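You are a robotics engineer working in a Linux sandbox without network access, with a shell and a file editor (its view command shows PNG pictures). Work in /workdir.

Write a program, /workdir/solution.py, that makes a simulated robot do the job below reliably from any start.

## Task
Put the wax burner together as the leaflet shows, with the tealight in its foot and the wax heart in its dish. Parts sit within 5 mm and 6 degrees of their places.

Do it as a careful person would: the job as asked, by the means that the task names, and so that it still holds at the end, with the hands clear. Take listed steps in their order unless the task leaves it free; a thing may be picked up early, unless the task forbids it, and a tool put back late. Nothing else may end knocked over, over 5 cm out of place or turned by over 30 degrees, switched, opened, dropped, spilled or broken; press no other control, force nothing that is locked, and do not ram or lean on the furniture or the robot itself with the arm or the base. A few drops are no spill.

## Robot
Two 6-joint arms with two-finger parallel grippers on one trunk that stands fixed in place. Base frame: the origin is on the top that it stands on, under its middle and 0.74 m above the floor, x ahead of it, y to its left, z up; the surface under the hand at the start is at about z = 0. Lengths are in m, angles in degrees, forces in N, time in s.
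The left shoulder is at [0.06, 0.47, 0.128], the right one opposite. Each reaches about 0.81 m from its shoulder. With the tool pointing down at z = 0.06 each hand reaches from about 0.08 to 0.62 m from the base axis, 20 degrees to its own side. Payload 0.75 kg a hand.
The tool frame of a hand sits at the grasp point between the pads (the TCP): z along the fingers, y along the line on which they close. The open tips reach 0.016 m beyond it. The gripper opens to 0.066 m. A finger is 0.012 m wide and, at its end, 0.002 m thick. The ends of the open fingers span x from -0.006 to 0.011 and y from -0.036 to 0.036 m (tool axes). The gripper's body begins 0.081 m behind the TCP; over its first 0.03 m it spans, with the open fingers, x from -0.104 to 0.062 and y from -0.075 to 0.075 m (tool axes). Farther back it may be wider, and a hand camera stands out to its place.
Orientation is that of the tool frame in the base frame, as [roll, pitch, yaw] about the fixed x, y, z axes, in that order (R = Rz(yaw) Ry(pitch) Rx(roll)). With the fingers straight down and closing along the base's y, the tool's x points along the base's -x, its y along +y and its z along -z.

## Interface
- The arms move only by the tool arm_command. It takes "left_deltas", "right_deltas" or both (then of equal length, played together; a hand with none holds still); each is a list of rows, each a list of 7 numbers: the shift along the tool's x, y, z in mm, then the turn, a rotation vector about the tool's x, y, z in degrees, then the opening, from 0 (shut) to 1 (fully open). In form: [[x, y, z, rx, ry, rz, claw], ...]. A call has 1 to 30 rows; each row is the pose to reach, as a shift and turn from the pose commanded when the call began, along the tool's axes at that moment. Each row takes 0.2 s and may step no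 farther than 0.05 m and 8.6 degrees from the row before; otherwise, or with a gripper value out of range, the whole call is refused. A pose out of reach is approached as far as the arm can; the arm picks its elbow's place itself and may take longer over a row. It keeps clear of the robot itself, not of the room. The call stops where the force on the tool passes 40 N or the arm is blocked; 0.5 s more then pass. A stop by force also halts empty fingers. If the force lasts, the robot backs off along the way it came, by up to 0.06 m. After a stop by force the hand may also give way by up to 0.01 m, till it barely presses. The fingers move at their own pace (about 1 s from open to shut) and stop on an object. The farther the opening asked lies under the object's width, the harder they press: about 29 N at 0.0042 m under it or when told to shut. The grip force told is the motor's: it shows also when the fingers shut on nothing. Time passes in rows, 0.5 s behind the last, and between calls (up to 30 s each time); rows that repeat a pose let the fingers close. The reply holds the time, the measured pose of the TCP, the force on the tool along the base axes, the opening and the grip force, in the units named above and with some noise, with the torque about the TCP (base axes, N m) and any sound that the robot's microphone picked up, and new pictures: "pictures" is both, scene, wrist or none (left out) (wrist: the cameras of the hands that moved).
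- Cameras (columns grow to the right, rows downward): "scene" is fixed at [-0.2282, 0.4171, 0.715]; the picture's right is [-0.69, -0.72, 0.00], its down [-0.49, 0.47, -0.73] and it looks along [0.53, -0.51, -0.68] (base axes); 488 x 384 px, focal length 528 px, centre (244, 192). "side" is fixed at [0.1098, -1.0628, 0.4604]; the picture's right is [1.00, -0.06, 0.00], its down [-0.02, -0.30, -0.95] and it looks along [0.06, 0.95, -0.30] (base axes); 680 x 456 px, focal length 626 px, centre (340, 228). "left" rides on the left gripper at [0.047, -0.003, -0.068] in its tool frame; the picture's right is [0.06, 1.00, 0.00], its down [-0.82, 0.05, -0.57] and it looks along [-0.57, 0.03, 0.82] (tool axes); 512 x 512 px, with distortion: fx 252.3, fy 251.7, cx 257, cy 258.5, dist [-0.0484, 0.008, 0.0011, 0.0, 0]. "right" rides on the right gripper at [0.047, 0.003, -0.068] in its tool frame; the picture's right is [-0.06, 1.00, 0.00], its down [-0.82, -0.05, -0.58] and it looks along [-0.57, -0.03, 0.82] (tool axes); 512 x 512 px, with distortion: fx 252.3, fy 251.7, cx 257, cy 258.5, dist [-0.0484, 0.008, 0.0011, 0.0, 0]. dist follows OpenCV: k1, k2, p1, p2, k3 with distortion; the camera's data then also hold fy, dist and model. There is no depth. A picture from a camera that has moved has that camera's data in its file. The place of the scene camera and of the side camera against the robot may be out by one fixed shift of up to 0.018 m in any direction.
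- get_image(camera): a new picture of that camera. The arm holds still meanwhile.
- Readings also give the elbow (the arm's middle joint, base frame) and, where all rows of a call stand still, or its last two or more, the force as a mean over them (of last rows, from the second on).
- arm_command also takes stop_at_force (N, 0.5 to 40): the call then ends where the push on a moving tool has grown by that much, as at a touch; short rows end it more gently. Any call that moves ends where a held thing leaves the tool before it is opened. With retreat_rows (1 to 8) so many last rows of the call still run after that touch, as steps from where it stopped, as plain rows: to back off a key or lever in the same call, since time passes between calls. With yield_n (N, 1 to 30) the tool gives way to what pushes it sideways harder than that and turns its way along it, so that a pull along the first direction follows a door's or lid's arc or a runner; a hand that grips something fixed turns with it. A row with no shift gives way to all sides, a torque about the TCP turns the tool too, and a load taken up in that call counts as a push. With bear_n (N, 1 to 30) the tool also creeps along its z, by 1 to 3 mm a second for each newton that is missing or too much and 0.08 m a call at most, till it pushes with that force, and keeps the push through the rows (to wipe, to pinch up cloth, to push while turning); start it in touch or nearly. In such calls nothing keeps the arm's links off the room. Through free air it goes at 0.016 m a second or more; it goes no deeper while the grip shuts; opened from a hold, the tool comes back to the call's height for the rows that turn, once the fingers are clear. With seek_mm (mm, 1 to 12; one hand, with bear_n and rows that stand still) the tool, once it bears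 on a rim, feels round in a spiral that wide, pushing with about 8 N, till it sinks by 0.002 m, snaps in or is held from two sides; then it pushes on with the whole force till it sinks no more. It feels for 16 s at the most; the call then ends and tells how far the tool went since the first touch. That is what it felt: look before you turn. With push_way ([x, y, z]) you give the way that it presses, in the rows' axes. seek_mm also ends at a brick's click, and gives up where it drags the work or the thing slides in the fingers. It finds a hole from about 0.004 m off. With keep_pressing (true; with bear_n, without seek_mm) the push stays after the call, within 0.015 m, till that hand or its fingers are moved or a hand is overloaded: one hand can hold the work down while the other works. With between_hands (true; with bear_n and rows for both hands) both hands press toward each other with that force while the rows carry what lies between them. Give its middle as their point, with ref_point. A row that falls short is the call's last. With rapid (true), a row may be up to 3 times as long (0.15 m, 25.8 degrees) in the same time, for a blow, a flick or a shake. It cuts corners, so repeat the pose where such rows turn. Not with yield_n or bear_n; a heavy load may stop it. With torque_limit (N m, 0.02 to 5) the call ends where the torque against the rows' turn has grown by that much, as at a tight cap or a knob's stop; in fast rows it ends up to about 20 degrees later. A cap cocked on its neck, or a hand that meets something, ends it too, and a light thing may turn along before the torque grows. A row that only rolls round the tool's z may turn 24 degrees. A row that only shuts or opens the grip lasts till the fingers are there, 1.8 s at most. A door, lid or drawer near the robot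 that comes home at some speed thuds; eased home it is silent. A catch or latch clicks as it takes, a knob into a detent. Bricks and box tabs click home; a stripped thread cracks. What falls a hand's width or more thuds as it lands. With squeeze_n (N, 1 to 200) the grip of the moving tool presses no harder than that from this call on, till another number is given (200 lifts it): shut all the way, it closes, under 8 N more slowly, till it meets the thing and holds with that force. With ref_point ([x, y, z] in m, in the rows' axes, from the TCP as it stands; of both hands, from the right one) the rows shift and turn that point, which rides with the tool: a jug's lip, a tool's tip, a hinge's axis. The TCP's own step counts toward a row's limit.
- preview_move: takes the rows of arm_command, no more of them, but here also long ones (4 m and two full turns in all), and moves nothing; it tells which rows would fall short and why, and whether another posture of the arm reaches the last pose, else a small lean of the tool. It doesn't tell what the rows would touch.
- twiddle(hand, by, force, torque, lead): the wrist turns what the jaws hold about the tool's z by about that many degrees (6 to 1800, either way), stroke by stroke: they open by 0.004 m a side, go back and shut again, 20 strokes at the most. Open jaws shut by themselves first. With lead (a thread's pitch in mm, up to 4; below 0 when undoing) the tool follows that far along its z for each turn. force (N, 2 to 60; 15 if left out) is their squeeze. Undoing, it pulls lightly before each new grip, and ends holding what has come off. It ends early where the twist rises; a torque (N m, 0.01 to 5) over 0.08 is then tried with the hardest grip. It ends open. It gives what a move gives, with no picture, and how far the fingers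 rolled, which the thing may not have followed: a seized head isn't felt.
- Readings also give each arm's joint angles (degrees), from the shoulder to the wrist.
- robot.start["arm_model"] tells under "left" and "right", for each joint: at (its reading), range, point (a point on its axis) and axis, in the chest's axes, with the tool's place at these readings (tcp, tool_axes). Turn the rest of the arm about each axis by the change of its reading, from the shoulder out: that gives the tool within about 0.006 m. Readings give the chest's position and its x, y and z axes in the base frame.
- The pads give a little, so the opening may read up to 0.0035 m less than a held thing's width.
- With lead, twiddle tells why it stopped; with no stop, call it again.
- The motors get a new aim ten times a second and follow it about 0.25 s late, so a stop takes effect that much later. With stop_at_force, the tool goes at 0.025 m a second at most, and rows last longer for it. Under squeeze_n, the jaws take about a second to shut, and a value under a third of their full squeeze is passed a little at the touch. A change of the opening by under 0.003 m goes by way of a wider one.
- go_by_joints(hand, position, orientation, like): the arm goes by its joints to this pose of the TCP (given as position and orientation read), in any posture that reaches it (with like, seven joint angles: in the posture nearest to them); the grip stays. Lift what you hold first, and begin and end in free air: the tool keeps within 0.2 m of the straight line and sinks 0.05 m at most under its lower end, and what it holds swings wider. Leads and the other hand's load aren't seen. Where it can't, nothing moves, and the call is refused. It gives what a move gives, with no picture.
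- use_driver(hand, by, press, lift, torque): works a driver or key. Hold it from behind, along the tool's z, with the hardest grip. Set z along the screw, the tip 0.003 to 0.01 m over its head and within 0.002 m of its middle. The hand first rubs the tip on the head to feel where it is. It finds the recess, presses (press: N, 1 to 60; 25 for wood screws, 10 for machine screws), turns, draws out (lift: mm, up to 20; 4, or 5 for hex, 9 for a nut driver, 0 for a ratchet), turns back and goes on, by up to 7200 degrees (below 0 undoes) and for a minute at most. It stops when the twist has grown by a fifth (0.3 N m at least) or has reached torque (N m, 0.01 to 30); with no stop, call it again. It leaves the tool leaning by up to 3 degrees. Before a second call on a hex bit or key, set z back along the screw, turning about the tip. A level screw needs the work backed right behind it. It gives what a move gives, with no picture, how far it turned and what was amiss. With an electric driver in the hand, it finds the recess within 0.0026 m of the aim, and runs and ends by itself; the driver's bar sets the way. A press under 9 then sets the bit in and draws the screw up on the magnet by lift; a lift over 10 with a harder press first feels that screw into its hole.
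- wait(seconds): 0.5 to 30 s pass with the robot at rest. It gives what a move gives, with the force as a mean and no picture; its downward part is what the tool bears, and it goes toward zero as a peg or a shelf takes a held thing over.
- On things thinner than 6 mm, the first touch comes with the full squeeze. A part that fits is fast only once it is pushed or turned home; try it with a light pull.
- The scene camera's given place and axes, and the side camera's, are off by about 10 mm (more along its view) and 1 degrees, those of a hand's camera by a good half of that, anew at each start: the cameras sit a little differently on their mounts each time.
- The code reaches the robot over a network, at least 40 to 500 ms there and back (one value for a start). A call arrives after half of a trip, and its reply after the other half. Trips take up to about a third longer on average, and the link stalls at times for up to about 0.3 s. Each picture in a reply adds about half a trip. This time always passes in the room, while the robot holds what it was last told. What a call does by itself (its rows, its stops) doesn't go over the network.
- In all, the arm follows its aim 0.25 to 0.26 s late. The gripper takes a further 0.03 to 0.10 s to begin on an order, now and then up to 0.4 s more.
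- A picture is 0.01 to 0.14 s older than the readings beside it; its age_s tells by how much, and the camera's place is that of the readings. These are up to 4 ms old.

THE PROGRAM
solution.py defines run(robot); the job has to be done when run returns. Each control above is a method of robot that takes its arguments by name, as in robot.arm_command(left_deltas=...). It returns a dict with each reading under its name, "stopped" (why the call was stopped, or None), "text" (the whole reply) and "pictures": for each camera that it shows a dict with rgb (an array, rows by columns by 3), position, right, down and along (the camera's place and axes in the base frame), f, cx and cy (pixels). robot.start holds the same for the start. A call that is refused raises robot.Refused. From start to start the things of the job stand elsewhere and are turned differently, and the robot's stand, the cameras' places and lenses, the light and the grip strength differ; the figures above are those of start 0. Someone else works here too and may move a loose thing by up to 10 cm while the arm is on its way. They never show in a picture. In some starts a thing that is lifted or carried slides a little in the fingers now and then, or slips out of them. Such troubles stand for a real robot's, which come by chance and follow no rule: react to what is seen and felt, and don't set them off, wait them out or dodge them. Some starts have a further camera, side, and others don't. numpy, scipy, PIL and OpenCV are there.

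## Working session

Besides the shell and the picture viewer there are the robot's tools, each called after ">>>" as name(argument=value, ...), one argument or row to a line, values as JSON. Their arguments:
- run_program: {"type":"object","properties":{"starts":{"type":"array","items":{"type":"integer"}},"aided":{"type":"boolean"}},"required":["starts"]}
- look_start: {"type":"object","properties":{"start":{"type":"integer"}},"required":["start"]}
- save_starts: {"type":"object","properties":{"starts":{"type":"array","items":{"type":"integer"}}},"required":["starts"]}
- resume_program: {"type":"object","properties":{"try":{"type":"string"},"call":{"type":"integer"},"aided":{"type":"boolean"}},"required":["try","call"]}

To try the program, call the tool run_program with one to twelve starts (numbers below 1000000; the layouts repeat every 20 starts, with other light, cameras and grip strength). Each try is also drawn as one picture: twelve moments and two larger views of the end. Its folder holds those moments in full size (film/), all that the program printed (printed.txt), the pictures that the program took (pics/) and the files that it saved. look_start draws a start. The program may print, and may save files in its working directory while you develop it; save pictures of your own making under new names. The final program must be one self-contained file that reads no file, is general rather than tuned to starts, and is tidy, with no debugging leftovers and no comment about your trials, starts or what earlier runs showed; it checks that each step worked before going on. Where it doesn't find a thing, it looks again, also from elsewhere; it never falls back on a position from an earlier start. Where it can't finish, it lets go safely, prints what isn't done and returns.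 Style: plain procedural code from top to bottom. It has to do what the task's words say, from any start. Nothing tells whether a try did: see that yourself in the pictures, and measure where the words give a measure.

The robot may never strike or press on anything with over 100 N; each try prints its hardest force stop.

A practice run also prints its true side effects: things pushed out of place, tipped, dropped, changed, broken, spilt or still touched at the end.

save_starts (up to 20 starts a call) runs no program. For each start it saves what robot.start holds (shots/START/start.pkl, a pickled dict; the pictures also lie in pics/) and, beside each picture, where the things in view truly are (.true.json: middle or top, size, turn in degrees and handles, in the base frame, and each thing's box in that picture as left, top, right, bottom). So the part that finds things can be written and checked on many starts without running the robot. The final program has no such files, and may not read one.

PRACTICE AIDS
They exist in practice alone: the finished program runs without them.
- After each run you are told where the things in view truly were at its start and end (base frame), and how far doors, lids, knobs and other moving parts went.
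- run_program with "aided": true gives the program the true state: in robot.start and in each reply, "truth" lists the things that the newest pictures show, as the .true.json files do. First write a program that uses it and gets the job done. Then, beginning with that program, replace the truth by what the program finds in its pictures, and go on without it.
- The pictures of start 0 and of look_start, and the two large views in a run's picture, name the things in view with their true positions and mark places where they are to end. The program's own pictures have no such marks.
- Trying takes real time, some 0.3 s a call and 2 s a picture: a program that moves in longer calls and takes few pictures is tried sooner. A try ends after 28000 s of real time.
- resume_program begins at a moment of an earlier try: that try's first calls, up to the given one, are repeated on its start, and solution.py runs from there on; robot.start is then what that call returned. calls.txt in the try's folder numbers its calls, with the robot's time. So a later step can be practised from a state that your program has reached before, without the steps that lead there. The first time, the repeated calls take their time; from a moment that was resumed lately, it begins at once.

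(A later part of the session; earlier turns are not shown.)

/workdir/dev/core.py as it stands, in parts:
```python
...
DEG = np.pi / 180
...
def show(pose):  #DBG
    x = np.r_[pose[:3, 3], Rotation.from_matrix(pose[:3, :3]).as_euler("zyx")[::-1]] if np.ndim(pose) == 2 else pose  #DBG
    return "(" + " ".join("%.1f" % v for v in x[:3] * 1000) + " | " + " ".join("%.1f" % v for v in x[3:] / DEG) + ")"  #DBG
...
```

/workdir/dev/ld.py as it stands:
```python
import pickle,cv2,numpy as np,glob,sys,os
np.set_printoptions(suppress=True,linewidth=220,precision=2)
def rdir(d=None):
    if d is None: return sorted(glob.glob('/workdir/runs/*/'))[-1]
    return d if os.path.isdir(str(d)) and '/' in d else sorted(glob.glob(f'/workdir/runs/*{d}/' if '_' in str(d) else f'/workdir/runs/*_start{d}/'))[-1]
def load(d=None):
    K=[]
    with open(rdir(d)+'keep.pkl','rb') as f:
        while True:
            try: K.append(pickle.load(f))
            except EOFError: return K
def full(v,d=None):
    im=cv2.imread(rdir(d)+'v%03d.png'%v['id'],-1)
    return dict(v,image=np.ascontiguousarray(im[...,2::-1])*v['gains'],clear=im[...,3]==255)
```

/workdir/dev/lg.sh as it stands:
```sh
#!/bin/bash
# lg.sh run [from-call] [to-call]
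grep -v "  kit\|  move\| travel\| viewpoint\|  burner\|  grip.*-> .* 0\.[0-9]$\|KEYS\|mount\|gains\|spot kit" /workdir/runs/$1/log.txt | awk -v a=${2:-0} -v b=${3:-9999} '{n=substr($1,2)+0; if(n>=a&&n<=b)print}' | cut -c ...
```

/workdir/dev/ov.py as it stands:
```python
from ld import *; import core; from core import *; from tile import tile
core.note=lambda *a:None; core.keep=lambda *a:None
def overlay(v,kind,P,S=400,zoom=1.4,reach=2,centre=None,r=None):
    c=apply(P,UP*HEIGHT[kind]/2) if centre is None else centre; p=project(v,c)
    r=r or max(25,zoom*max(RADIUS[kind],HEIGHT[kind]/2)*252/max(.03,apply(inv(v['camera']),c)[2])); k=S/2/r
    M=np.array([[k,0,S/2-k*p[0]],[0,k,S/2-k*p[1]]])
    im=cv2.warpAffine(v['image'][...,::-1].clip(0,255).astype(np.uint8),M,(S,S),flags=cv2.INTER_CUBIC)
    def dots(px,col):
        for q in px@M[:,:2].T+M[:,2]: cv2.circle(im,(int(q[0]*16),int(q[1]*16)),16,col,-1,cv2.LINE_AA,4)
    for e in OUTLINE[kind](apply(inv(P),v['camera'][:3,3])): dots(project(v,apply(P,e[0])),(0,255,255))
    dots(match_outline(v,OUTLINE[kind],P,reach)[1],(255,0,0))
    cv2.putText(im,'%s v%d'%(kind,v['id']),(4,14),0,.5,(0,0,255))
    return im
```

>>> run_program(
  starts=[1,4,9,16,18,19,14,17],
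  aided=true,
)

```text
start 1: the program ran to its end; ended at 725 s after 258 calls; force stops 0; side effects: none; picture: runs/014_start1/film.png
truly, at the start (base frame, m): white tealight middle [0.343, 0.104, 0.017], turned 64.0 degrees; brass leg middle [0.153, 0.17, 0.058], turned -90.0 degrees; brass leg middle [0.153, 0.225, 0.058], turned -90.0 degrees; brass leg middle [0.153, 0.28, 0.058], turned -90.0 degrees; wooden ring middle [0.273, 0.225, 0.027], turned -60.0 degrees; green wax dish middle [0.232, -0.267, 0.022], turned -147.0 degrees; large pink wax heart middle [0.113, -0.216, 0.017], turned 121.0 degrees; wax burner leaflet middle [0.483, 0.04, 0.133], turned -90.0 degrees; burner foot middle [0.223, 0.04, 0.02], turned -90.0 degrees; wax burner board middle [0.223, 0.04, 0.013], turned -90.0 degrees
truly, at the end (base frame, m): white tealight middle [0.224, 0.04, 0.032], turned 49.0 degrees; brass leg middle [0.2, 0.0, 0.065], turned -90.0 degrees; brass leg middle [0.269, 0.04, 0.065], turned -75.0 degrees; brass leg middle [0.2, 0.08, 0.065], turned -104.0 degrees; wooden ring middle [0.223, 0.04, 0.107], turned -90.0 degrees; green wax dish middle [0.223, 0.041, 0.116], turned -68.0 degrees; large pink wax heart middle [0.224, 0.04, 0.115], turned -91.0 degrees; burner foot middle [0.223, 0.04, 0.02], turned -90.0 degrees; wax burner board middle [0.223, 0.04, 0.013], turned -90.0 degrees; wax burner leaflet middle [0.483, 0.04, 0.133], turned -90.0 degrees
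Not done: []

start 4: the program ran to its end; ended at 729 s after 276 calls; force stops 0; side effects: none; picture: runs/014_start4/film.png
truly, at the start (base frame, m): white tealight middle [0.285, -0.136, 0.017], turned 89.0 degrees; brass leg middle [0.203, 0.12, 0.058], turned -90.0 degrees; brass leg middle [0.203, 0.175, 0.058], turned -90.0 degrees; brass leg middle [0.203, 0.23, 0.058], turned -90.0 degrees; wooden ring middle [0.323, 0.175, 0.027], turned -60.0 degrees; green wax dish middle [0.284, -0.215, 0.024], turned 175.0 degrees; large pink wax heart middle [0.409, -0.09, 0.015], turned -97.0 degrees; burner foot middle [0.273, -0.01, 0.02], turned -90.0 degrees; wax burner board middle [0.273, -0.01, 0.013], turned -90.0 degrees; wax burner leaflet middle [0.533, -0.01, 0.133], turned -90.0 degrees
truly, at the end (base frame, m): white tealight middle [0.274, -0.01, 0.032], turned 100.0 degrees; brass leg middle [0.25, -0.05, 0.065], turned -105.0 degrees; brass leg middle [0.319, -0.009, 0.065], turned -102.0 degrees; brass leg middle [0.25, 0.03, 0.065], turned -90.0 degrees; wooden ring middle [0.273, -0.01, 0.107], turned -90.0 degrees; green wax dish middle [0.273, -0.01, 0.116], turned -173.0 degrees; large pink wax heart middle [0.272, -0.01, 0.115], turned -89.0 degrees; burner foot middle [0.273, -0.01, 0.02], turned -90.0 degrees; wax burner board middle [0.273, -0.01, 0.013], turned -90.0 degrees; wax burner leaflet middle [0.533, -0.01, 0.133], turned -90.0 degrees
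Not done: []

start 9: the program ran to its end; ended at 693 s after 272 calls; force stops 0; side effects: none; picture: runs/014_start9/film.png
truly, at the start (base frame, m): white tealight middle [0.206, -0.216, 0.017], turned -54.0 degrees; brass leg middle [0.203, 0.12, 0.058], turned -90.0 degrees; brass leg middle [0.203, 0.175, 0.058], turned -90.0 degrees; brass leg middle [0.203, 0.23, 0.058], turned -90.0 degrees; wooden ring middle [0.323, 0.175, 0.027], turned -60.0 degrees; green wax dish middle [0.336, -0.213, 0.024], turned -164.0 degrees; large pink wax heart middle [0.194, 0.086, 0.017], turned 4.0 degrees; burner foot middle [0.273, -0.01, 0.02], turned -90.0 degrees; wax burner leaflet middle [0.52, 0.028, 0.133], turned -91.0 degrees; wax burner board middle [0.273, -0.01, 0.013], turned -90.0 degrees
truly, at the end (base frame, m): white tealight middle [0.274, -0.01, 0.032], turned -55.0 degrees; brass leg middle [0.25, -0.05, 0.065], turned -90.0 degrees; brass leg middle [0.319, -0.01, 0.065], turned -75.0 degrees; brass leg middle [0.25, 0.03, 0.065], turned -105.0 degrees; wooden ring middle [0.273, -0.01, 0.107], turned -90.0 degrees; green wax dish middle [0.274, -0.011, 0.116], turned -153.0 degrees; large pink wax heart middle [0.274, -0.011, 0.115], turned -89.0 degrees; burner foot middle [0.273, -0.01, 0.02], turned -90.0 degrees; wax burner board middle [0.273, -0.01, 0.013], turned -90.0 degrees; wax burner leaflet middle [0.52, 0.028, 0.133], turned -91.0 degrees
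Not done: []

start 16: the program ran to its end; ended at 736 s after 305 calls; force stops 0; side effects: none; picture: runs/014_start16/film.png
truly, at the start (base frame, m): white tealight middle [0.357, -0.216, 0.017], turned 10.0 degrees; brass leg middle [0.203, 0.17, 0.058], turned -90.0 degrees; brass leg middle [0.203, 0.225, 0.058], turned -90.0 degrees; brass leg middle [0.203, 0.28, 0.058], turned -90.0 degrees; wooden ring middle [0.323, 0.225, 0.027], turned -60.0 degrees; green wax dish middle [0.182, -0.212, 0.024], turned 12.0 degrees; large pink wax heart middle [0.372, 0.019, 0.017], turned -165.0 degrees; wax burner leaflet middle [0.53, -0.006, 0.133], turned -90.0 degrees; burner foot middle [0.273, 0.04, 0.02], turned -90.0 degrees; wax burner board middle [0.273, 0.04, 0.013], turned -90.0 degrees
truly, at the end (base frame, m): white tealight middle [0.273, 0.04, 0.032], turned 11.0 degrees; brass leg middle [0.25, 0.0, 0.065], turned -105.0 degrees; brass leg middle [0.319, 0.04, 0.065], turned -90.0 degrees; brass leg middle [0.25, 0.08, 0.065], turned -105.0 degrees; wooden ring middle [0.273, 0.04, 0.107], turned -90.0 degrees; green wax dish middle [0.274, 0.04, 0.116], turned 24.0 degrees; large pink wax heart middle [0.272, 0.04, 0.115], turned -90.0 degrees; burner foot middle [0.273, 0.04, 0.02], turned -90.0 degrees; wax burner board middle [0.273, 0.04, 0.013], turned -90.0 degrees; wax burner leaflet middle [0.53, -0.006, 0.133], turned -90.0 degrees
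Not done: []

start 18: the program ran to its end; ended at 765 s after 260 calls; force stops 0; side effects: none; picture: runs/014_start18/film.png
truly, at the start (base frame, m): white tealight middle [0.203, -0.095, 0.017], turned 176.0 degrees; brass leg middle [0.253, 0.07, 0.058], turned -90.0 degrees; brass leg middle [0.253, 0.125, 0.058], turned -90.0 degrees; brass leg middle [0.253, 0.18, 0.058], turned -90.0 degrees; wooden ring middle [0.373, 0.125, 0.027], turned -60.0 degrees; green wax dish middle [0.415, -0.193, 0.024], turned 96.0 degrees; large pink wax heart middle [0.426, -0.105, 0.017], turned -157.0 degrees; burner foot middle [0.323, -0.06, 0.02], turned -90.0 degrees; wax burner board middle [0.323, -0.06, 0.013], turned -90.0 degrees; wax burner leaflet middle [0.578, -0.074, 0.133], turned -90.0 degrees
truly, at the end (base frame, m): white tealight middle [0.322, -0.059, 0.032], turned 177.0 degrees; brass leg middle [0.3, -0.1, 0.065], turned -105.0 degrees; brass leg middle [0.369, -0.06, 0.065], turned -135.0 degrees; brass leg middle [0.3, -0.02, 0.065], turned -90.0 degrees; wooden ring middle [0.323, -0.06, 0.107], turned 150.0 degrees; green wax dish middle [0.323, -0.059, 0.116], turned 119.0 degrees; large pink wax heart middle [0.323, -0.059, 0.115], turned -93.0 degrees; burner foot middle [0.323, -0.06, 0.02], turned -90.0 degrees; wax burner board middle [0.323, -0.06, 0.013], turned -90.0 degrees; wax burner leaflet middle [0.578, -0.074, 0.133], turned -90.0 degrees
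Not done: []

start 19: the program ran to its end; ended at 656 s after 251 calls; force stops 0; side effects: none; picture: runs/014_start19/film.png
truly, at the start (base frame, m): white tealight middle [0.138, -0.259, 0.015], turned 158.0 degrees; brass leg middle [0.203, 0.12, 0.058], turned -90.0 degrees; brass leg middle [0.203, 0.175, 0.058], turned -90.0 degrees; brass leg middle [0.203, 0.23, 0.058], turned -90.0 degrees; wooden ring middle [0.323, 0.175, 0.027], turned -60.0 degrees; green wax dish middle [0.308, -0.203, 0.024], turned -61.0 degrees; large pink wax heart middle [0.394, 0.001, 0.017], turned 178.0 degrees; burner foot middle [0.273, -0.01, 0.02], turned -90.0 degrees; wax burner board middle [0.273, -0.01, 0.013], turned -90.0 degrees; wax burner leaflet middle [0.533, -0.01, 0.133], turned -90.0 degrees
truly, at the end (base frame, m): white tealight middle [0.274, -0.01, 0.032], turned 55.0 degrees; brass leg middle [0.25, -0.05, 0.065], turned -90.0 degrees; brass leg middle [0.319, -0.01, 0.065], turned -90.0 degrees; brass leg middle [0.25, 0.03, 0.065], turned -105.0 degrees; wooden ring middle [0.273, -0.01, 0.107], turned -91.0 degrees; green wax dish middle [0.274, -0.01, 0.116], turned -49.0 degrees; large pink wax heart middle [0.272, -0.011, 0.115], turned -90.0 degrees; burner foot middle [0.273, -0.01, 0.02], turned -90.0 degrees; wax burner board middle [0.273, -0.01, 0.013], turned -90.0 degrees; wax burner leaflet middle [0.533, -0.01, 0.133], turned -90.0 degrees
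Not done: []

start 14: the program ran to its end; ended at 597 s after 246 calls; force stops 0; side effects: none; picture: runs/014_start14/film.png
truly, at the start (base frame, m): white tealight middle [0.281, -0.255, 0.017], turned -177.0 degrees; brass leg middle [0.253, 0.17, 0.058], turned -90.0 degrees; brass leg middle [0.253, 0.225, 0.058], turned -90.0 degrees; brass leg middle [0.253, 0.28, 0.058], turned -90.0 degrees; wooden ring middle [0.373, 0.225, 0.027], turned -60.0 degrees; green wax dish middle [0.397, -0.225, 0.024], turned -109.0 degrees; large pink wax heart middle [0.211, 0.002, 0.017], turned -14.0 degrees; burner foot middle [0.323, 0.04, 0.02], turned -90.0 degrees; wax burner board middle [0.323, 0.04, 0.013], turned -90.0 degrees; wax burner leaflet middle [0.571, 0.064, 0.133], turned -89.0 degrees
truly, at the end (base frame, m): white tealight middle [0.323, 0.04, 0.032], turned -165.0 degrees; brass leg middle [0.3, 0.0, 0.065], turned -90.0 degrees; brass leg middle [0.369, 0.04, 0.065], turned -89.0 degrees; brass leg middle [0.3, 0.08, 0.065], turned -105.0 degrees; wooden ring middle [0.323, 0.04, 0.107], turned -90.0 degrees; green wax dish middle [0.323, 0.04, 0.116], turned -105.0 degrees; large pink wax heart middle [0.211, 0.002, 0.017], turned -14.0 degrees; burner foot middle [0.323, 0.04, 0.02], turned -90.0 degrees; wax burner board middle [0.323, 0.04, 0.013], turned -90.0 degrees; wax burner leaflet middle [0.571, 0.064, 0.133], turned -89.0 degrees
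Not done: ['heart']

start 17: the program ran to its end; ended at 759 s after 272 calls; force stops 0; side effects: none; picture: runs/014_start17/film.png
truly, at the start (base frame, m): white tealight middle [0.429, 0.084, 0.017], turned -120.0 degrees; brass leg middle [0.253, 0.17, 0.058], turned -90.0 degrees; brass leg middle [0.253, 0.225, 0.058], turned -90.0 degrees; brass leg middle [0.253, 0.28, 0.058], turned -90.0 degrees; wooden ring middle [0.373, 0.225, 0.027], turned -60.0 degrees; green wax dish middle [0.347, -0.127, 0.024], turned -80.0 degrees; large pink wax heart middle [0.225, 0.051, 0.017], turned -94.0 degrees; burner foot middle [0.323, 0.04, 0.02], turned -90.0 degrees; wax burner board middle [0.323, 0.04, 0.013], turned -90.0 degrees; wax burner leaflet middle [0.576, 0.028, 0.133], turned -92.0 degrees
truly, at the end (base frame, m): white tealight middle [0.323, 0.04, 0.032], turned -105.0 degrees; brass leg middle [0.3, 0.0, 0.065], turned -105.0 degrees; brass leg middle [0.369, 0.04, 0.065], turned -101.0 degrees; brass leg middle [0.3, 0.08, 0.065], turned -105.0 degrees; wooden ring middle [0.323, 0.04, 0.107], turned -90.0 degrees; green wax dish middle [0.323, 0.04, 0.117], turned -31.0 degrees; large pink wax heart middle [0.323, 0.04, 0.115], turned -90.0 degrees; burner foot middle [0.323, 0.04, 0.02], turned -90.0 degrees; wax burner board middle [0.323, 0.04, 0.013], turned -90.0 degrees; wax burner leaflet middle [0.576, 0.028, 0.133], turned -92.0 degrees
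Not done: []
```

```bash
cd /workdir && cp solution.py tmp/sol_014.py && W=150 dev/lg.sh 014_start14 0 45 | grep -v TRUE; W=150 dev/lg.sh 014_start14 195 | grep -v approach; for s in 1 4 9 16 18 19 17; do echo -n "$s: "; grep -E "PLAN|PECK|SEARCH|STOP|UNFIT" runs/014_start$s/log.txt | awk '{printf "%s ", ($2=="PLAN"? "|"$3 : ($2=="PECK"? "." : $2))}'; echo; done
```

```text
[28] spotted ring 0.98 (50.6 184.6 21.4 | 0.4 -0.8 30.3)
[28] spotted dish 0.84 (76.2 -273.4 4.6 | -0.8 -0.4 -0.0)
[28] spotted heart 0.99 (-113.7 -34.7 5.7 | 0.7 -0.2 76.2)
[28] spotted tealight 1.0 (-43.0 -312.5 -0.3 | 1.0 -0.2 0.0)
[28] CHECKPOINT tealight 81.8
[32] INSPECT tealight (-42.0 -295.1 8.3 | -0.4 1.3 0.0) 0.98
[32] PLAN tealight right 2.73 grip (1.0 0.0 23.4 | -180.0 10.0 180.0) take (-40.7 -294.2 31.7 | -173.3 5.7 134.7) put (0.5 0.9 47.4 | -171.3 5.0 119.6
[35]   approach (-41.9 -295.3 8.4 | -0.6 1.3 45.0) 0.92 miss [ -3.92   0.64 -44.34]
[37]   approach (-41.7 -295.1 8.5 | -0.6 1.3 45.0) 0.82 miss [ -1.99   0.02 -20.1 ]
[39]   approach (-41.9 -295.6 9.3 | -0.4 1.4 45.0) 0.83 miss [-0.71  1.5   0.45]
[40]   grip right 0.0 -> 36.9 18.1
[199]   grip right 0.0 -> 2.1 18.8
[204]    TRUE green wax dish [ -3  -2 139] yaw -105.0 tilt 2
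[205]   WATCH dish [-3.85 -1.42 24.48] 1.45 -0.0 score 0.7 slid (-2.9 -0.7 -5.1 | 0.2 1.5 -0.0) w 2.2
[208]    TRUE brass leg [-23 -39  65] yaw -90.0 tilt 0
[208]    TRUE wooden ring [  0   1 107] yaw -90.0 tilt 0
[208]    TRUE green wax dish [  1   0 117] yaw -105.0 tilt 1
[209]    TRUE green wax dish [  0   0 117] yaw -105.0 tilt 1
[209]   WATCH dish [0.59 0.17 1.2 ] 0.86 0.0 score 0.66 slid (0.2 -0.0 -0.1 | 0.6 -0.4 -0.0) w 2.2
[209]   PECK dish 0 True felt [0.42 0.19 1.33] gap 10.82
[215]    TRUE green wax dish [  0   0 116] yaw -105.0 tilt 0
[217] INSPECT dish (0.5 -0.1 102.2 | 0.4 0.0 30.0) 0.9
[217] SEATED? dish [ 0.32 -0.9   1.13] 0.44 -0.0
[217] CHECKPOINT heart 553.6
[223] INSPECT heart (-111.9 -38.1 9.1 | -0.4 -1.4 75.7) 0.78
[223] PLAN heart left 5.02 grip (5.1 0.0 22.9 | -180.0 20.0 180.0) take (-111.2 -33.0 32.0 | -161.0 6.1 103.1) put (5.7 0.0 129.9 | -179.3 20.0 177.9)
[230] STOP Refused row 1 steps farther than a row can; nothing moved
[230] STOP Refused row 1 steps farther than a row can; nothing moved
[230] STOP Refused row 1 steps farther than a row can; nothing moved
[230] STOP Refused row 1 steps farther than a row can; nothing moved
[230] STOP Refused row 1 steps farther than a row can; nothing moved
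[230] STOP Refused row 1 steps farther than a row can; nothing moved
[230] STOP Refused row 1 steps farther than a row can; nothing moved
[230] STOP Refused row 1 steps farther than a row can; nothing moved
[230] STOP Refused row 1 steps farther than a row can; nothing moved
[230] STOP Refused row 1 steps farther than a row can; nothing moved
[230] STOP Refused row 1 steps farther than a row can; nothing moved
[230] STOP Refused row 1 steps farther than a row can; nothing moved
[230] STOP Refused row 1 steps farther than a row can; nothing moved
[230] STOP Refused row 1 steps farther than a row can; nothing moved
[230] STOP Refused row 1 steps farther than a row can; nothing moved
[230] STOP Refused row 1 steps farther than a row can; nothing moved
[230] END ['tealight', 'leg 1', 'leg 2', 'leg 3', 'ring', 'dish'] 585.3
1: |tealight . |leg . |leg . |leg . |ring . |dish . |heart . 
4: |tealight SEARCH |tealight . . |leg . |leg . |leg . |ring . |dish . |heart |heart . 
9: |tealight . |leg . |leg . |leg . |ring . |dish . |heart |heart . 
16: |tealight SEARCH SEARCH SEARCH |tealight . . . |leg . |leg . |leg . |ring . |dish . |heart |heart . 
18: |tealight . |leg . |leg . |leg . |ring . |dish . |heart . 
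19: |tealight . |leg . |leg . |leg . |ring . |dish . |heart |heart . 
17: |tealight . |leg . |leg . |leg . |ring . |dish . |heart |heart |heart . 
```

```bash
cd /workdir && awk '{n=substr($1,2)+0; if(n>=222)print}' runs/014_start14/log.txt | cut -c1-190 | head -32; cd dev; python3 - <<'E'
from ov import *
from ld import *
for c,n,t in load('014_start14'):
    if n=='move' and c>=222: print(c,t[0],(t[7]/DEG).round(1),(t[1]/DEG).round(1),[show(g) for g in t[6]])
E
```

```text
[222]   move left (-118.1 -44.6 100.0 | -164.0 5.8 -70.7) miss (-0.0 0.2 -0.8 | 0.1 0.0 0.0) F [0.0, 2.0, -0.5] w 65.7
[223]   kit left [91] [0.86] tool moved (-0.2 -0.0 -0.0 | -0.0 -0.0 -0.0)
[223]   burner (0.4 0.4 9.0 | 0.0 0.0 2.0) [137  96] [0.49 0.44]
[223] INSPECT heart (-111.9 -38.1 9.1 | -0.4 -1.4 75.7) 0.78
[223] PLAN heart left 5.02 grip (5.1 0.0 22.9 | -180.0 20.0 180.0) take (-111.2 -33.0 32.0 | -161.0 6.1 103.1) put (5.7 0.0 129.9 | -179.3 20.0 177.9)
[223]  travel left height 106.27 gap 17.02
[225]   move left (-113.7 -40.4 76.3 | -161.0 6.1 103.1) miss (0.3 -1.0 0.3 | -0.2 0.1 0.2) F [0.2, -2.4, 0.5] w 65.7
[226]   grip left 55.5 -> 55.8 0.0
[227]   kit left [78] [0.48] tool moved (-0.2 -0.1 0.0 | -0.1 -0.0 -0.1)
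[227]   approach (-111.8 -37.7 8.7 | -0.3 -0.8 75.8) 0.74 miss [ -6.8   -0.55 -45.69]
[228] TEXT left hand out of reach, approached as far as the arm can: row 5 (row 5: joint 6 at its end (1 is at the shoulder); short by 0.0 m and 5.0 degrees)
[229] TEXT left hand out of reach, approached as far as the arm can: row 1 (row 1: joint 6 at its end (1 is at the shoulder); short by 0.002 m and 7.0 degrees)
[229]   move left (-111.9 -36.0 51.3 | -160.8 5.6 103.1) miss (-0.7 -5.2 24.9 | -2.8 -8.0 22.4) F [-0.9, 2.8, -1.4] w 55.8
[230]   kit left [127] [0.72] tool moved (0.1 -0.1 -0.1 | 0.0 0.0 0.1)
[230]   approach (-112.0 -37.6 8.3 | -0.5 -1.1 75.7) 0.82 miss [ -6.85  -1.75 -45.31]
[230] STOP Refused row 1 steps farther than a row can; nothing moved
[230]  viewpoint left [np.float64(0.1), np.float64(0.0)]
[230]  travel left height 106.13 gap 17.7
[230] STOP Refused row 1 steps farther than a row can; nothing moved
[230]  viewpoint left [np.float64(0.1), np.float64(0.0)]
[230]  travel left height 106.13 gap 17.7
[230] STOP Refused row 1 steps farther than a row can; nothing moved
[230]  viewpoint left [np.float64(0.1), np.float64(0.0)]
[230]  travel left height 106.13 gap 17.7
[230] STOP Refused row 1 steps farther than a row can; nothing moved
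[230]  viewpoint left [np.float64(0.1), np.float64(0.0)]
[230]  travel left height 106.13 gap 17.7
[230] STOP Refused row 1 steps farther than a row can; nothing moved
[230]  viewpoint left [np.float64(0.1), np.float64(0.0)]
[230]  travel left height 106.13 gap 17.7
[230] STOP Refused row 1 steps farther than a row can; nothing moved
[230]  viewpoint left [np.float64(0.1), np.float64(0.0)]
222 left [-76.8 -36.1  39.2  12.2 102.4  34.6] [ 0.   0.   0.1 -0.  -0.  -0. ] ['(-139.1 -11.0 107.6 | 170.7 9.1 -134.4)', '(-118.1 -44.6 107.6 | -164.0 5.8 -70.7)', '(-118.1 -44.6 100.0 | -164.0 5.8 -70.7)']
225 left [ -76.6  -33.4   39.3   13.2  102.4 -151.4] [  0.1   0.2  -0.4  -0.2   0.1 359.9] ['(-118.3 -44.4 106.3 | -163.9 5.7 -70.7)', '(-113.7 -40.4 106.3 | -161.0 6.1 103.1)', '(-113.7 -40.4 76.3 | -161.0 6.1 103.1)']
229 left [ -76.2  -33.1   43.7   12.7   98.2 -151.8] [ -0.2  -0.1  -4.7   0.2   4.3 336.7] ['(-111.9 -36.0 51.3 | -160.8 5.6 103.1)', '(-111.9 -36.0 51.3 | -160.8 5.6 103.1)']
```

```bash
cd /workdir && W=140 dev/lg.sh 014_start4 28 75; echo; W=140 dev/lg.sh 014_start16 28 85
```

```text
[28] spotted ring 0.94 (50.1 184.6 21.9 | 0.8 -0.9 30.2)
[28] spotted dish 0.95 (12.5 -205.8 7.8 | -0.3 -1.0 -0.0)
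[28] spotted heart 0.75 (136.8 -79.1 -0.7 | -2.3 3.9 -6.5)
[28] spotted tealight 1.0 (11.8 -130.5 6.2 | -1.4 -0.5 -0.0)
[28] CHECKPOINT tealight 85.6
[32] INSPECT tealight (12.1 -126.9 9.8 | -1.7 -0.5 -0.0) 0.99
[32] PLAN tealight right 2.29 grip (3.0 0.0 22.5 | -180.0 0.0 180.0) take (13.4 -123.6 32.2 | 178.3 0.5 120.0) put (1.5 2.6 46.5 | -180.0 0.
[35]   approach (12.2 -126.8 9.9 | -1.9 -0.5 60.0) 0.92 miss [  0.78  -0.53 -45.43]
[37]    TRUE white tealight [  87 -134   17] yaw 84.0 tilt 0
[37]   approach (12.2 -126.8 9.8 | -1.7 -0.5 60.0) 0.0 miss [  0.79  -1.18 -18.85]
[43] INSPECT tealight (12.1 -126.9 9.8 | -1.7 -0.5 -0.0) 0.0
[45] SEARCH tealight [  12.12 -126.87    0.  ] 1.0 (85.4 -135.1 9.9 | 0.2 0.9 -0.0)
[49] INSPECT tealight (86.9 -135.4 8.5 | -1.2 -0.6 0.0) 0.88
[49] PLAN tealight right 2.39 grip (3.0 0.0 22.5 | -180.0 0.0 180.0) take (88.8 -132.8 31.0 | 178.8 0.6 135.0) put (1.5 2.6 46.5 | -180.0 0.
[52]   approach (86.7 -135.1 9.4 | -1.0 -0.8 45.0) 0.9 miss [ -0.3   -0.46 -43.61]
[54]   approach (86.5 -135.3 8.9 | -1.2 -0.6 45.0) 0.93 miss [  0.16   0.17 -20.64]
[56]   approach (86.7 -134.9 8.4 | -1.2 -0.1 45.0) 0.87 miss [ 1.29 -0.08 -1.19]
[57]   grip right 0.0 -> 36.8 18.5
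[61]    TRUE white tealight [-2  0 55] yaw 99.0 tilt 1
[62]   WATCH tealight [-2.12 -1.28 23.48] 2.26 -0.0 score 0.84 slid (-0.9 -1.4 0.6 | -0.9 1.6 -0.1) w 36.8
[65]    TRUE white tealight [ 1  1 36] yaw 100.0 tilt 5
[66]   WATCH tealight [-0.25  0.29  5.01] 0.67 0.0 score 0.77 slid (-0.3 -0.1 0.7 | 0.5 0.4 -0.0) w 36.8
[66]   PECK tealight 0 False felt [0.04 0.37 4.32] gap -0.36
[68]    TRUE white tealight [ 1  2 48] yaw 100.0 tilt 5
[69]   WATCH tealight [ 0.77  2.65 16.51] 5.01 0.0 score 0.72 slid (0.4 1.7 0.5 | 5.0 -1.2 -0.0) w 36.8
[72]    TRUE white tealight [ 0  0 33] yaw 100.0 tilt 1
[73]   WATCH tealight [-0.68 -1.48  1.88] 3.33 -0.0 score 0.84 slid (-0.5 -1.0 -0.2 | -3.0 1.5 0.0) w 36.9
[73]   PECK tealight 1 True felt [-0.18 -0.44  2.03] gap -1.45

[29] spotted ring 0.95 (50.0 184.8 21.6 | -1.0 -1.8 29.9)
[29] spotted dish 1.0 (-92.4 -251.8 7.9 | 0.5 1.7 -0.0)
[29] spotted heart 1.0 (102.5 -22.9 4.2 | -0.7 -0.4 -74.9)
[29] spotted tealight 1.0 (84.4 -263.0 4.0 | 2.5 0.1 -0.0)
[29] CHECKPOINT tealight 82.6
[33] INSPECT tealight (84.0 -256.7 9.0 | -1.3 -0.5 -0.0) 0.97
[33] PLAN tealight right 2.66 grip (1.0 0.0 23.4 | -180.0 10.0 180.0) take (84.6 -255.4 32.3 | -174.2 7.6 134.5) put (0.5 0.9 47.4 | -171.3 
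[36]    TRUE white tealight [  60 -161   17] yaw 10.0 tilt 0
[36]   approach (84.0 -256.7 9.0 | -1.3 -0.5 45.0) 0.0 miss [ -4.35  -0.98 -44.24]
[42] INSPECT tealight (84.0 -256.7 9.0 | -1.3 -0.5 -0.0) 0.0
[44] SEARCH tealight [  84.02 -256.67    0.  ] 0.37 (158.9 -187.0 0.2 | 5.8 26.9 -1.4)
[46] SEARCH tealight [  70. -320.    0.] 0.32 (165.6 -223.2 0.9 | 2.5 11.1 -0.3)
[48] SEARCH tealight [  70. -110.    0.] 1.0 (58.8 -160.8 13.2 | 1.9 0.4 -0.0)
[52] INSPECT tealight (60.3 -161.9 8.9 | -0.9 -0.7 -0.0) 0.97
[52] PLAN tealight right 2.67 grip (1.0 0.0 23.4 | -180.0 10.0 180.0) take (60.6 -160.6 32.3 | -172.2 5.7 119.5) put (0.5 0.9 47.4 | -171.3 
[55]   approach (60.4 -162.4 8.8 | -1.2 -0.4 60.0) 1.0 miss [ -3.48  -0.98 -44.29]
[57]   approach (60.6 -162.4 8.5 | -1.3 -0.1 60.0) 0.88 miss [ -0.19  -0.27 -19.59]
[59]   approach (60.5 -162.7 9.3 | -1.5 -0.4 60.0) 0.75 miss [ 0.2   0.54 -0.07]
[60]   grip right 0.0 -> 36.7 18.0
[65]    TRUE white tealight [-1  0 57] yaw 10.0 tilt 1
[66]   WATCH tealight [-2.52 -0.1  25.81] 2.28 -0.0 score 0.9 slid (-1.4 -0.4 0.3 | 0.8 2.3 -0.0) w 36.7
[69]    TRUE white tealight [ 1  1 36] yaw 10.0 tilt 5
[70]   WATCH tealight [-0.28  0.62  4.23] 2.88 -0.0 score 0.87 slid (0.1 0.5 -0.1 | 2.3 -1.1 0.0) w 36.7
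[70]   PECK tealight 0 False felt [-0.37  0.12  4.37] gap -2.08
[72]    TRUE white tealight [ 1  1 46] yaw 10.0 tilt 5
[73]   WATCH tealight [-0.2   0.74 14.55] 2.87 -0.0 score 0.9 slid (0.0 0.5 -0.1 | 2.6 -0.9 0.0) w 36.7
[76]    TRUE white tealight [ 1  1 35] yaw 11.0 tilt 5
[77]   WATCH tealight [-0.32  0.95  4.32] 2.65 0.0 score 0.93 slid (0.3 0.8 0.4 | 2.5 -0.3 -0.0) w 36.7
[77]   PECK tealight 1 False felt [-0.59  0.11  3.95] gap -1.92
[79]    TRUE white tealight [ 1  2 45] yaw 11.0 tilt 5
[80]   WATCH tealight [ 0.25  1.77 13.67] 2.28 0.0 score 0.84 slid (0.3 0.7 0.0 | 2.2 -0.4 -0.0) w 36.7
[83]    TRUE white tealight [ 1  1 36] yaw 11.0 tilt 4
[84]   WATCH tealight [ 0.32 -0.18  4.13] 1.35 -0.0 score 0.93 slid (0.6 -0.5 -0.1 | -1.4 -0.8 -0.0) w 36.7
[84]   PECK tealight 2 True felt [-0.24  0.36  4.23] gap -2.02
```

```bash
cd /workdir && W=165 dev/lg.sh 014_start17 205; for s in 4 9 16 19; do grep -h "PLAN heart" runs/014_start$s/log.txt | cut -c1-170; done; grep -h "SEATED" runs/014_start*/log.txt | sed 's/^\[[0-9]*\] SEATED? //' | sort | awk '{printf "%s; ", $0} END{print ""}' | tr -s ' '
```

```text
[207]    TRUE green wax dish [ -1   3 146] yaw -30.0 tilt 2
[208]   WATCH dish [ 0.02  2.17 31.03] 1.94 -0.0 score 0.67 slid (-0.6 2.8 0.7 | -0.5 -1.9 1.1) w 2.5
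[211]    TRUE wooden ring [  0   1 107] yaw -90.0 tilt 0
[211]    TRUE green wax dish [  0   0 117] yaw -31.0 tilt 0
[212]    TRUE green wax dish [  1   0 117] yaw -31.0 tilt 0
[212]   WATCH dish [ 1.2  -0.76  0.92] 0.73 -0.0 score 0.74 slid (0.7 0.0 -0.4 | -0.1 -0.7 -0.0) w 2.5
[212]   PECK dish 0 True felt [ 0.52 -0.79  1.32] gap 6.15
[221] INSPECT dish (0.6 0.0 102.3 | 0.2 0.1 104.9) 0.89
[221] SEATED? dish [ 0.56 -0.88  1.28] 0.27 -0.0
[221] CHECKPOINT heart 616.5
[226] INSPECT heart (-98.0 11.4 9.5 | 2.0 -0.5 -3.4) 0.94
[226] PLAN heart right 6.14 grip (0.1 -6.2 23.0 | -156.8 19.5 127.9) take (-98.5 4.4 32.3 | -155.9 21.3 131.1) put (0.4 -6.5 130.1 | -156.7 19.4 127.7)
[226] PLAN heart left 2.12 grip (-3.4 -10.0 20.0 | -156.8 19.5 -52.1) take (-102.2 0.9 29.2 | -155.9 21.3 -48.9) put (-183.0 132.0 20.0 | -151.2 -8.9 -105.7)
[229]   approach (-98.0 11.1 8.8 | 1.9 -0.4 -3.5) 0.74 miss [ 11.11  -0.21 -43.01]
[231]   approach (-97.9 11.1 8.8 | 1.9 -0.5 -3.5) 0.62 miss [  5.59   0.26 -19.78]
[233]   approach (-97.9 11.3 9.6 | 2.0 -0.6 -3.5) 0.66 miss [-1.54 -0.04 -0.01]
[234]   grip left 0.0 -> 30.2 18.6
[243]    TRUE large pink wax heart [-189  140    8] yaw -32.0 tilt 0
[245] INSPECT heart (-188.5 140.4 0.2 | 0.4 -1.8 58.0) 0.9
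[245] PLAN heart left 1.15 grip (-0.0 -6.2 21.5 | 180.0 -0.0 -48.0) take (-183.9 136.9 21.8 | -179.6 1.8 -106.0) put (0.3 -6.6 128.5 | -180.0 -0.0 -48.3)
[248]   approach (-188.5 140.3 0.0 | 0.3 -1.9 57.8) 0.89 miss [  0.18   1.11 -44.56]
[250]   approach (-188.0 140.0 -0.6 | 0.4 -1.7 57.7) 0.81 miss [  0.14  -0.   -21.82]
[252]   approach (-188.1 139.8 -0.7 | 0.9 -1.5 58.2) 0.8 miss [ 0.14  0.54 -0.96]
[253]   grip left 0.0 -> 30.2 19.6
[258]    TRUE large pink wax heart [  0  -1 155] yaw -93.0 tilt 3
[259]   WATCH heart [-0.93 -1.2  39.28] 2.47 -2.38 score 0.7 slid (-0.6 -1.7 -2.4 | -2.6 -0.0 -2.4) w 30.1
[262]    TRUE large pink wax heart [  0   0 116] yaw -90.0 tilt 2
[263]    TRUE large pink wax heart [  0   0 117] yaw -90.0 tilt 2
[263]   WATCH heart [-0.38 -0.3   1.14] 1.87 0.67 score 0.7 slid (0.4 -0.1 -0.0 | 1.6 -0.7 0.4) w 30.1
[263]   PECK heart 0 True felt [-0.76 -0.21  1.15] gap 5.75
[269]    TRUE large pink wax heart [  0   0 115] yaw -90.0 tilt 0
[271] INSPECT heart (-0.1 0.6 107.5 | 2.6 -0.1 1.3) 0.73
[271] SEATED? heart [-0.71  0.83  0.44] 2.58 1.05
[272] END ['tealight', 'leg 1', 'leg 2', 'leg 3', 'ring', 'dish', 'heart'] 759.1
[246] PLAN heart right 8.92 grip (1.2 0.0 22.8 | -180.0 40.0 180.0) take (144.2 -79.3 27.3 | 170.4 10.5 -170.6) put (1.9 -0.2 129.8 | -179.8 40.0 179.6)
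[246] PLAN heart right 5.99 grip (1.2 0.0 22.8 | -180.0 40.0 180.0) take (144.2 -79.3 27.3 | 170.4 10.5 -170.6) put (-190.6 141.1 22.8 | -144.0 -18.7 66.1)
[225] PLAN heart left 2.47 grip (6.9 -0.0 22.9 | 180.0 -20.0 0.0) take (-79.9 102.8 31.8 | 159.9 3.9 -93.3) put (-184.0 143.5 22.9 | 169.7 -17.2 -31.6)
[244] PLAN heart left 1.3 grip (1.3 -4.8 22.4 | 172.5 -6.7 -48.4) take (-185.8 136.1 22.6 | 172.3 -0.4 -77.2) put (1.8 -4.7 129.4 | 172.5 -6.7 -48.4)
[255] PLAN heart right 3.81 grip (14.1 0.0 20.0 | -180.0 -30.0 180.0) take (101.9 -34.3 28.3 | -149.4 -5.1 -103.3) put (-7.8 -147.0 29.0 | -163.9 -25.7 -146.3)
[278] PLAN heart right 1.94 grip (2.7 -3.2 22.4 | -172.5 6.7 131.6) take (-18.6 -144.2 30.6 | -174.4 9.6 161.2) put (3.4 -2.9 129.4 | -172.5 6.7 131.7)
[223] PLAN heart left 8.81 grip (1.2 0.0 22.8 | -180.0 40.0 180.0) take (121.1 9.9 31.8 | 140.8 -1.1 -88.3) put (2.4 -0.9 129.8 | 179.9 40.0 -179.9)
[223] PLAN heart left 6.95 grip (1.2 0.0 22.8 | -180.0 40.0 180.0) take (121.1 9.9 31.8 | 140.8 -1.1 -88.3) put (-188.9 139.4 22.8 | 157.2 33.8 -143.0)
dish [ 0.12 -0.88 1.66] 0.71 -0.0; dish [ 0.32 -0.9 1.13] 0.44 -0.0; dish [ 0.56 -0.88 1.28] 0.27 -0.0; dish [ 0.63 -1.32 0.99] 0.6 -0.0; dish [ 0.97 -0.3 1.77] 0.24 0.0; dish [-0.09 -0.24 1.6 ] 0.84 0.0; dish [-0.23 -0.44 1.44] 0.23 0.0; dish [-0.24 0.1 1.55] 0.37 -0.0; heart [ 0.43 0.85 -0.81] 1.44 -2.48; heart [ 0.88 0.43 -0.15] 1.53 1.34; heart [-0.71 0.83 0.44] 2.58 1.05; heart [-1.14 0.22 -0.06] 0.89 -0.57; heart [-1.44 0.49 -0.18] 1.23 1.29; heart [-1.59 0.67 0.21] 1.19 0.38; heart [1.09 0.57 0.34] 2.11 -0.35; leg 1 [ 0.14 -0. 0.15] 0.08 0.0; leg 1 [ 0.29 -0.14 0.42] 0.05 -0.0; leg 1 [ 0.33 -0.22 0.41] 0.08 -0.0; leg 1 [ 0.47 -0.25 0.16] 0.19 -0.0; leg 1 [ 0.58 -0.01 0.32] 0.05 0.0; leg 1 [-0.03 -0.01 -0.04] 0.12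 0.0; leg 1 [-0.15 -0.73 0.55] 0.35 -0.0; leg 1 [0.28 0.08 0.19] 0.23 0.0; leg 2 [ 0.17 -0.03 0.29] 0.11 0.0; leg 2 [ 0.23 -0.2 0.24] 0.12 0.0; leg 2 [ 0.26 0.07 -0.2 ] 0.23 0.0; leg 2 [ 0.28 -0.43 0.28] 0.09 0.0; leg 2 [ 0.29 -0.09 0.29] 0.32 -0.0; leg 2 [ 0.29 -0.34 0.11] 0.38 0.0; leg 2 [ 0.34 0.06 -0.06] 0.21 -0.0; leg 2 [-0.19 0.44 -0.18] 0.33 0.0; leg 3 [ 0.32 0.25 -0.12] 0.09 0.0; leg 3 [-0. 0.34 0.52] 0.11 -0.0; leg 3 [0.02 0.33 0.44] 0.1 -0.0; leg 3 [0.09 0.38 0.21] 0.15 -0.0; leg 3 [0.36 0. 0.36] 0.11 -0.0; leg 3 [0.36 0.09 0.42] 0.09 -0.0; leg 3 [0.54 0.06 0.43] 0.12 0.0; leg 3 [0.55 0.21 0.71] 0.02 -0.0; ring [ 0.05 0.19 -0.73] 0.03 0.16; ring [ 0.13 0.02 -0.73] 0.3 0.09; ring [ 0.14 -0.4 -0.67] 0.45 0.37; ring [ 0.17 -0.22 -1.04] 0.16 0.05; ring [ 0.2 0.42 -0.82] 0.23 0.08; ring [ 0.39 -0.53 -1.16] 0.19 -0.03; ring [ 0.58 -0.88 -0.67] 0.45 0.04; ring [-0.5 0.12 -1.16] 0.24 0.01; tealight [ 0.11 -0.17 -0.87] 1.68 -0.0; tealight [ 0.98 -0.53 -0.9 ] 1.88 0.0; tealight [ 0.98 -0.55 -0.96] 1.96 -0.0; tealight [ 1. -0.74 -0.72] 2.15 0.0; tealight [-0. -0.02 -1.26] 1.26 -0.0; tealight [-0.13 1.06 -0.17] 1.82 -0.0; tealight [-0.43 -0.12 -0.55] 1.84 -0.0; tealight [0.03 1.04 0.13] 2.06 0.0; 
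```

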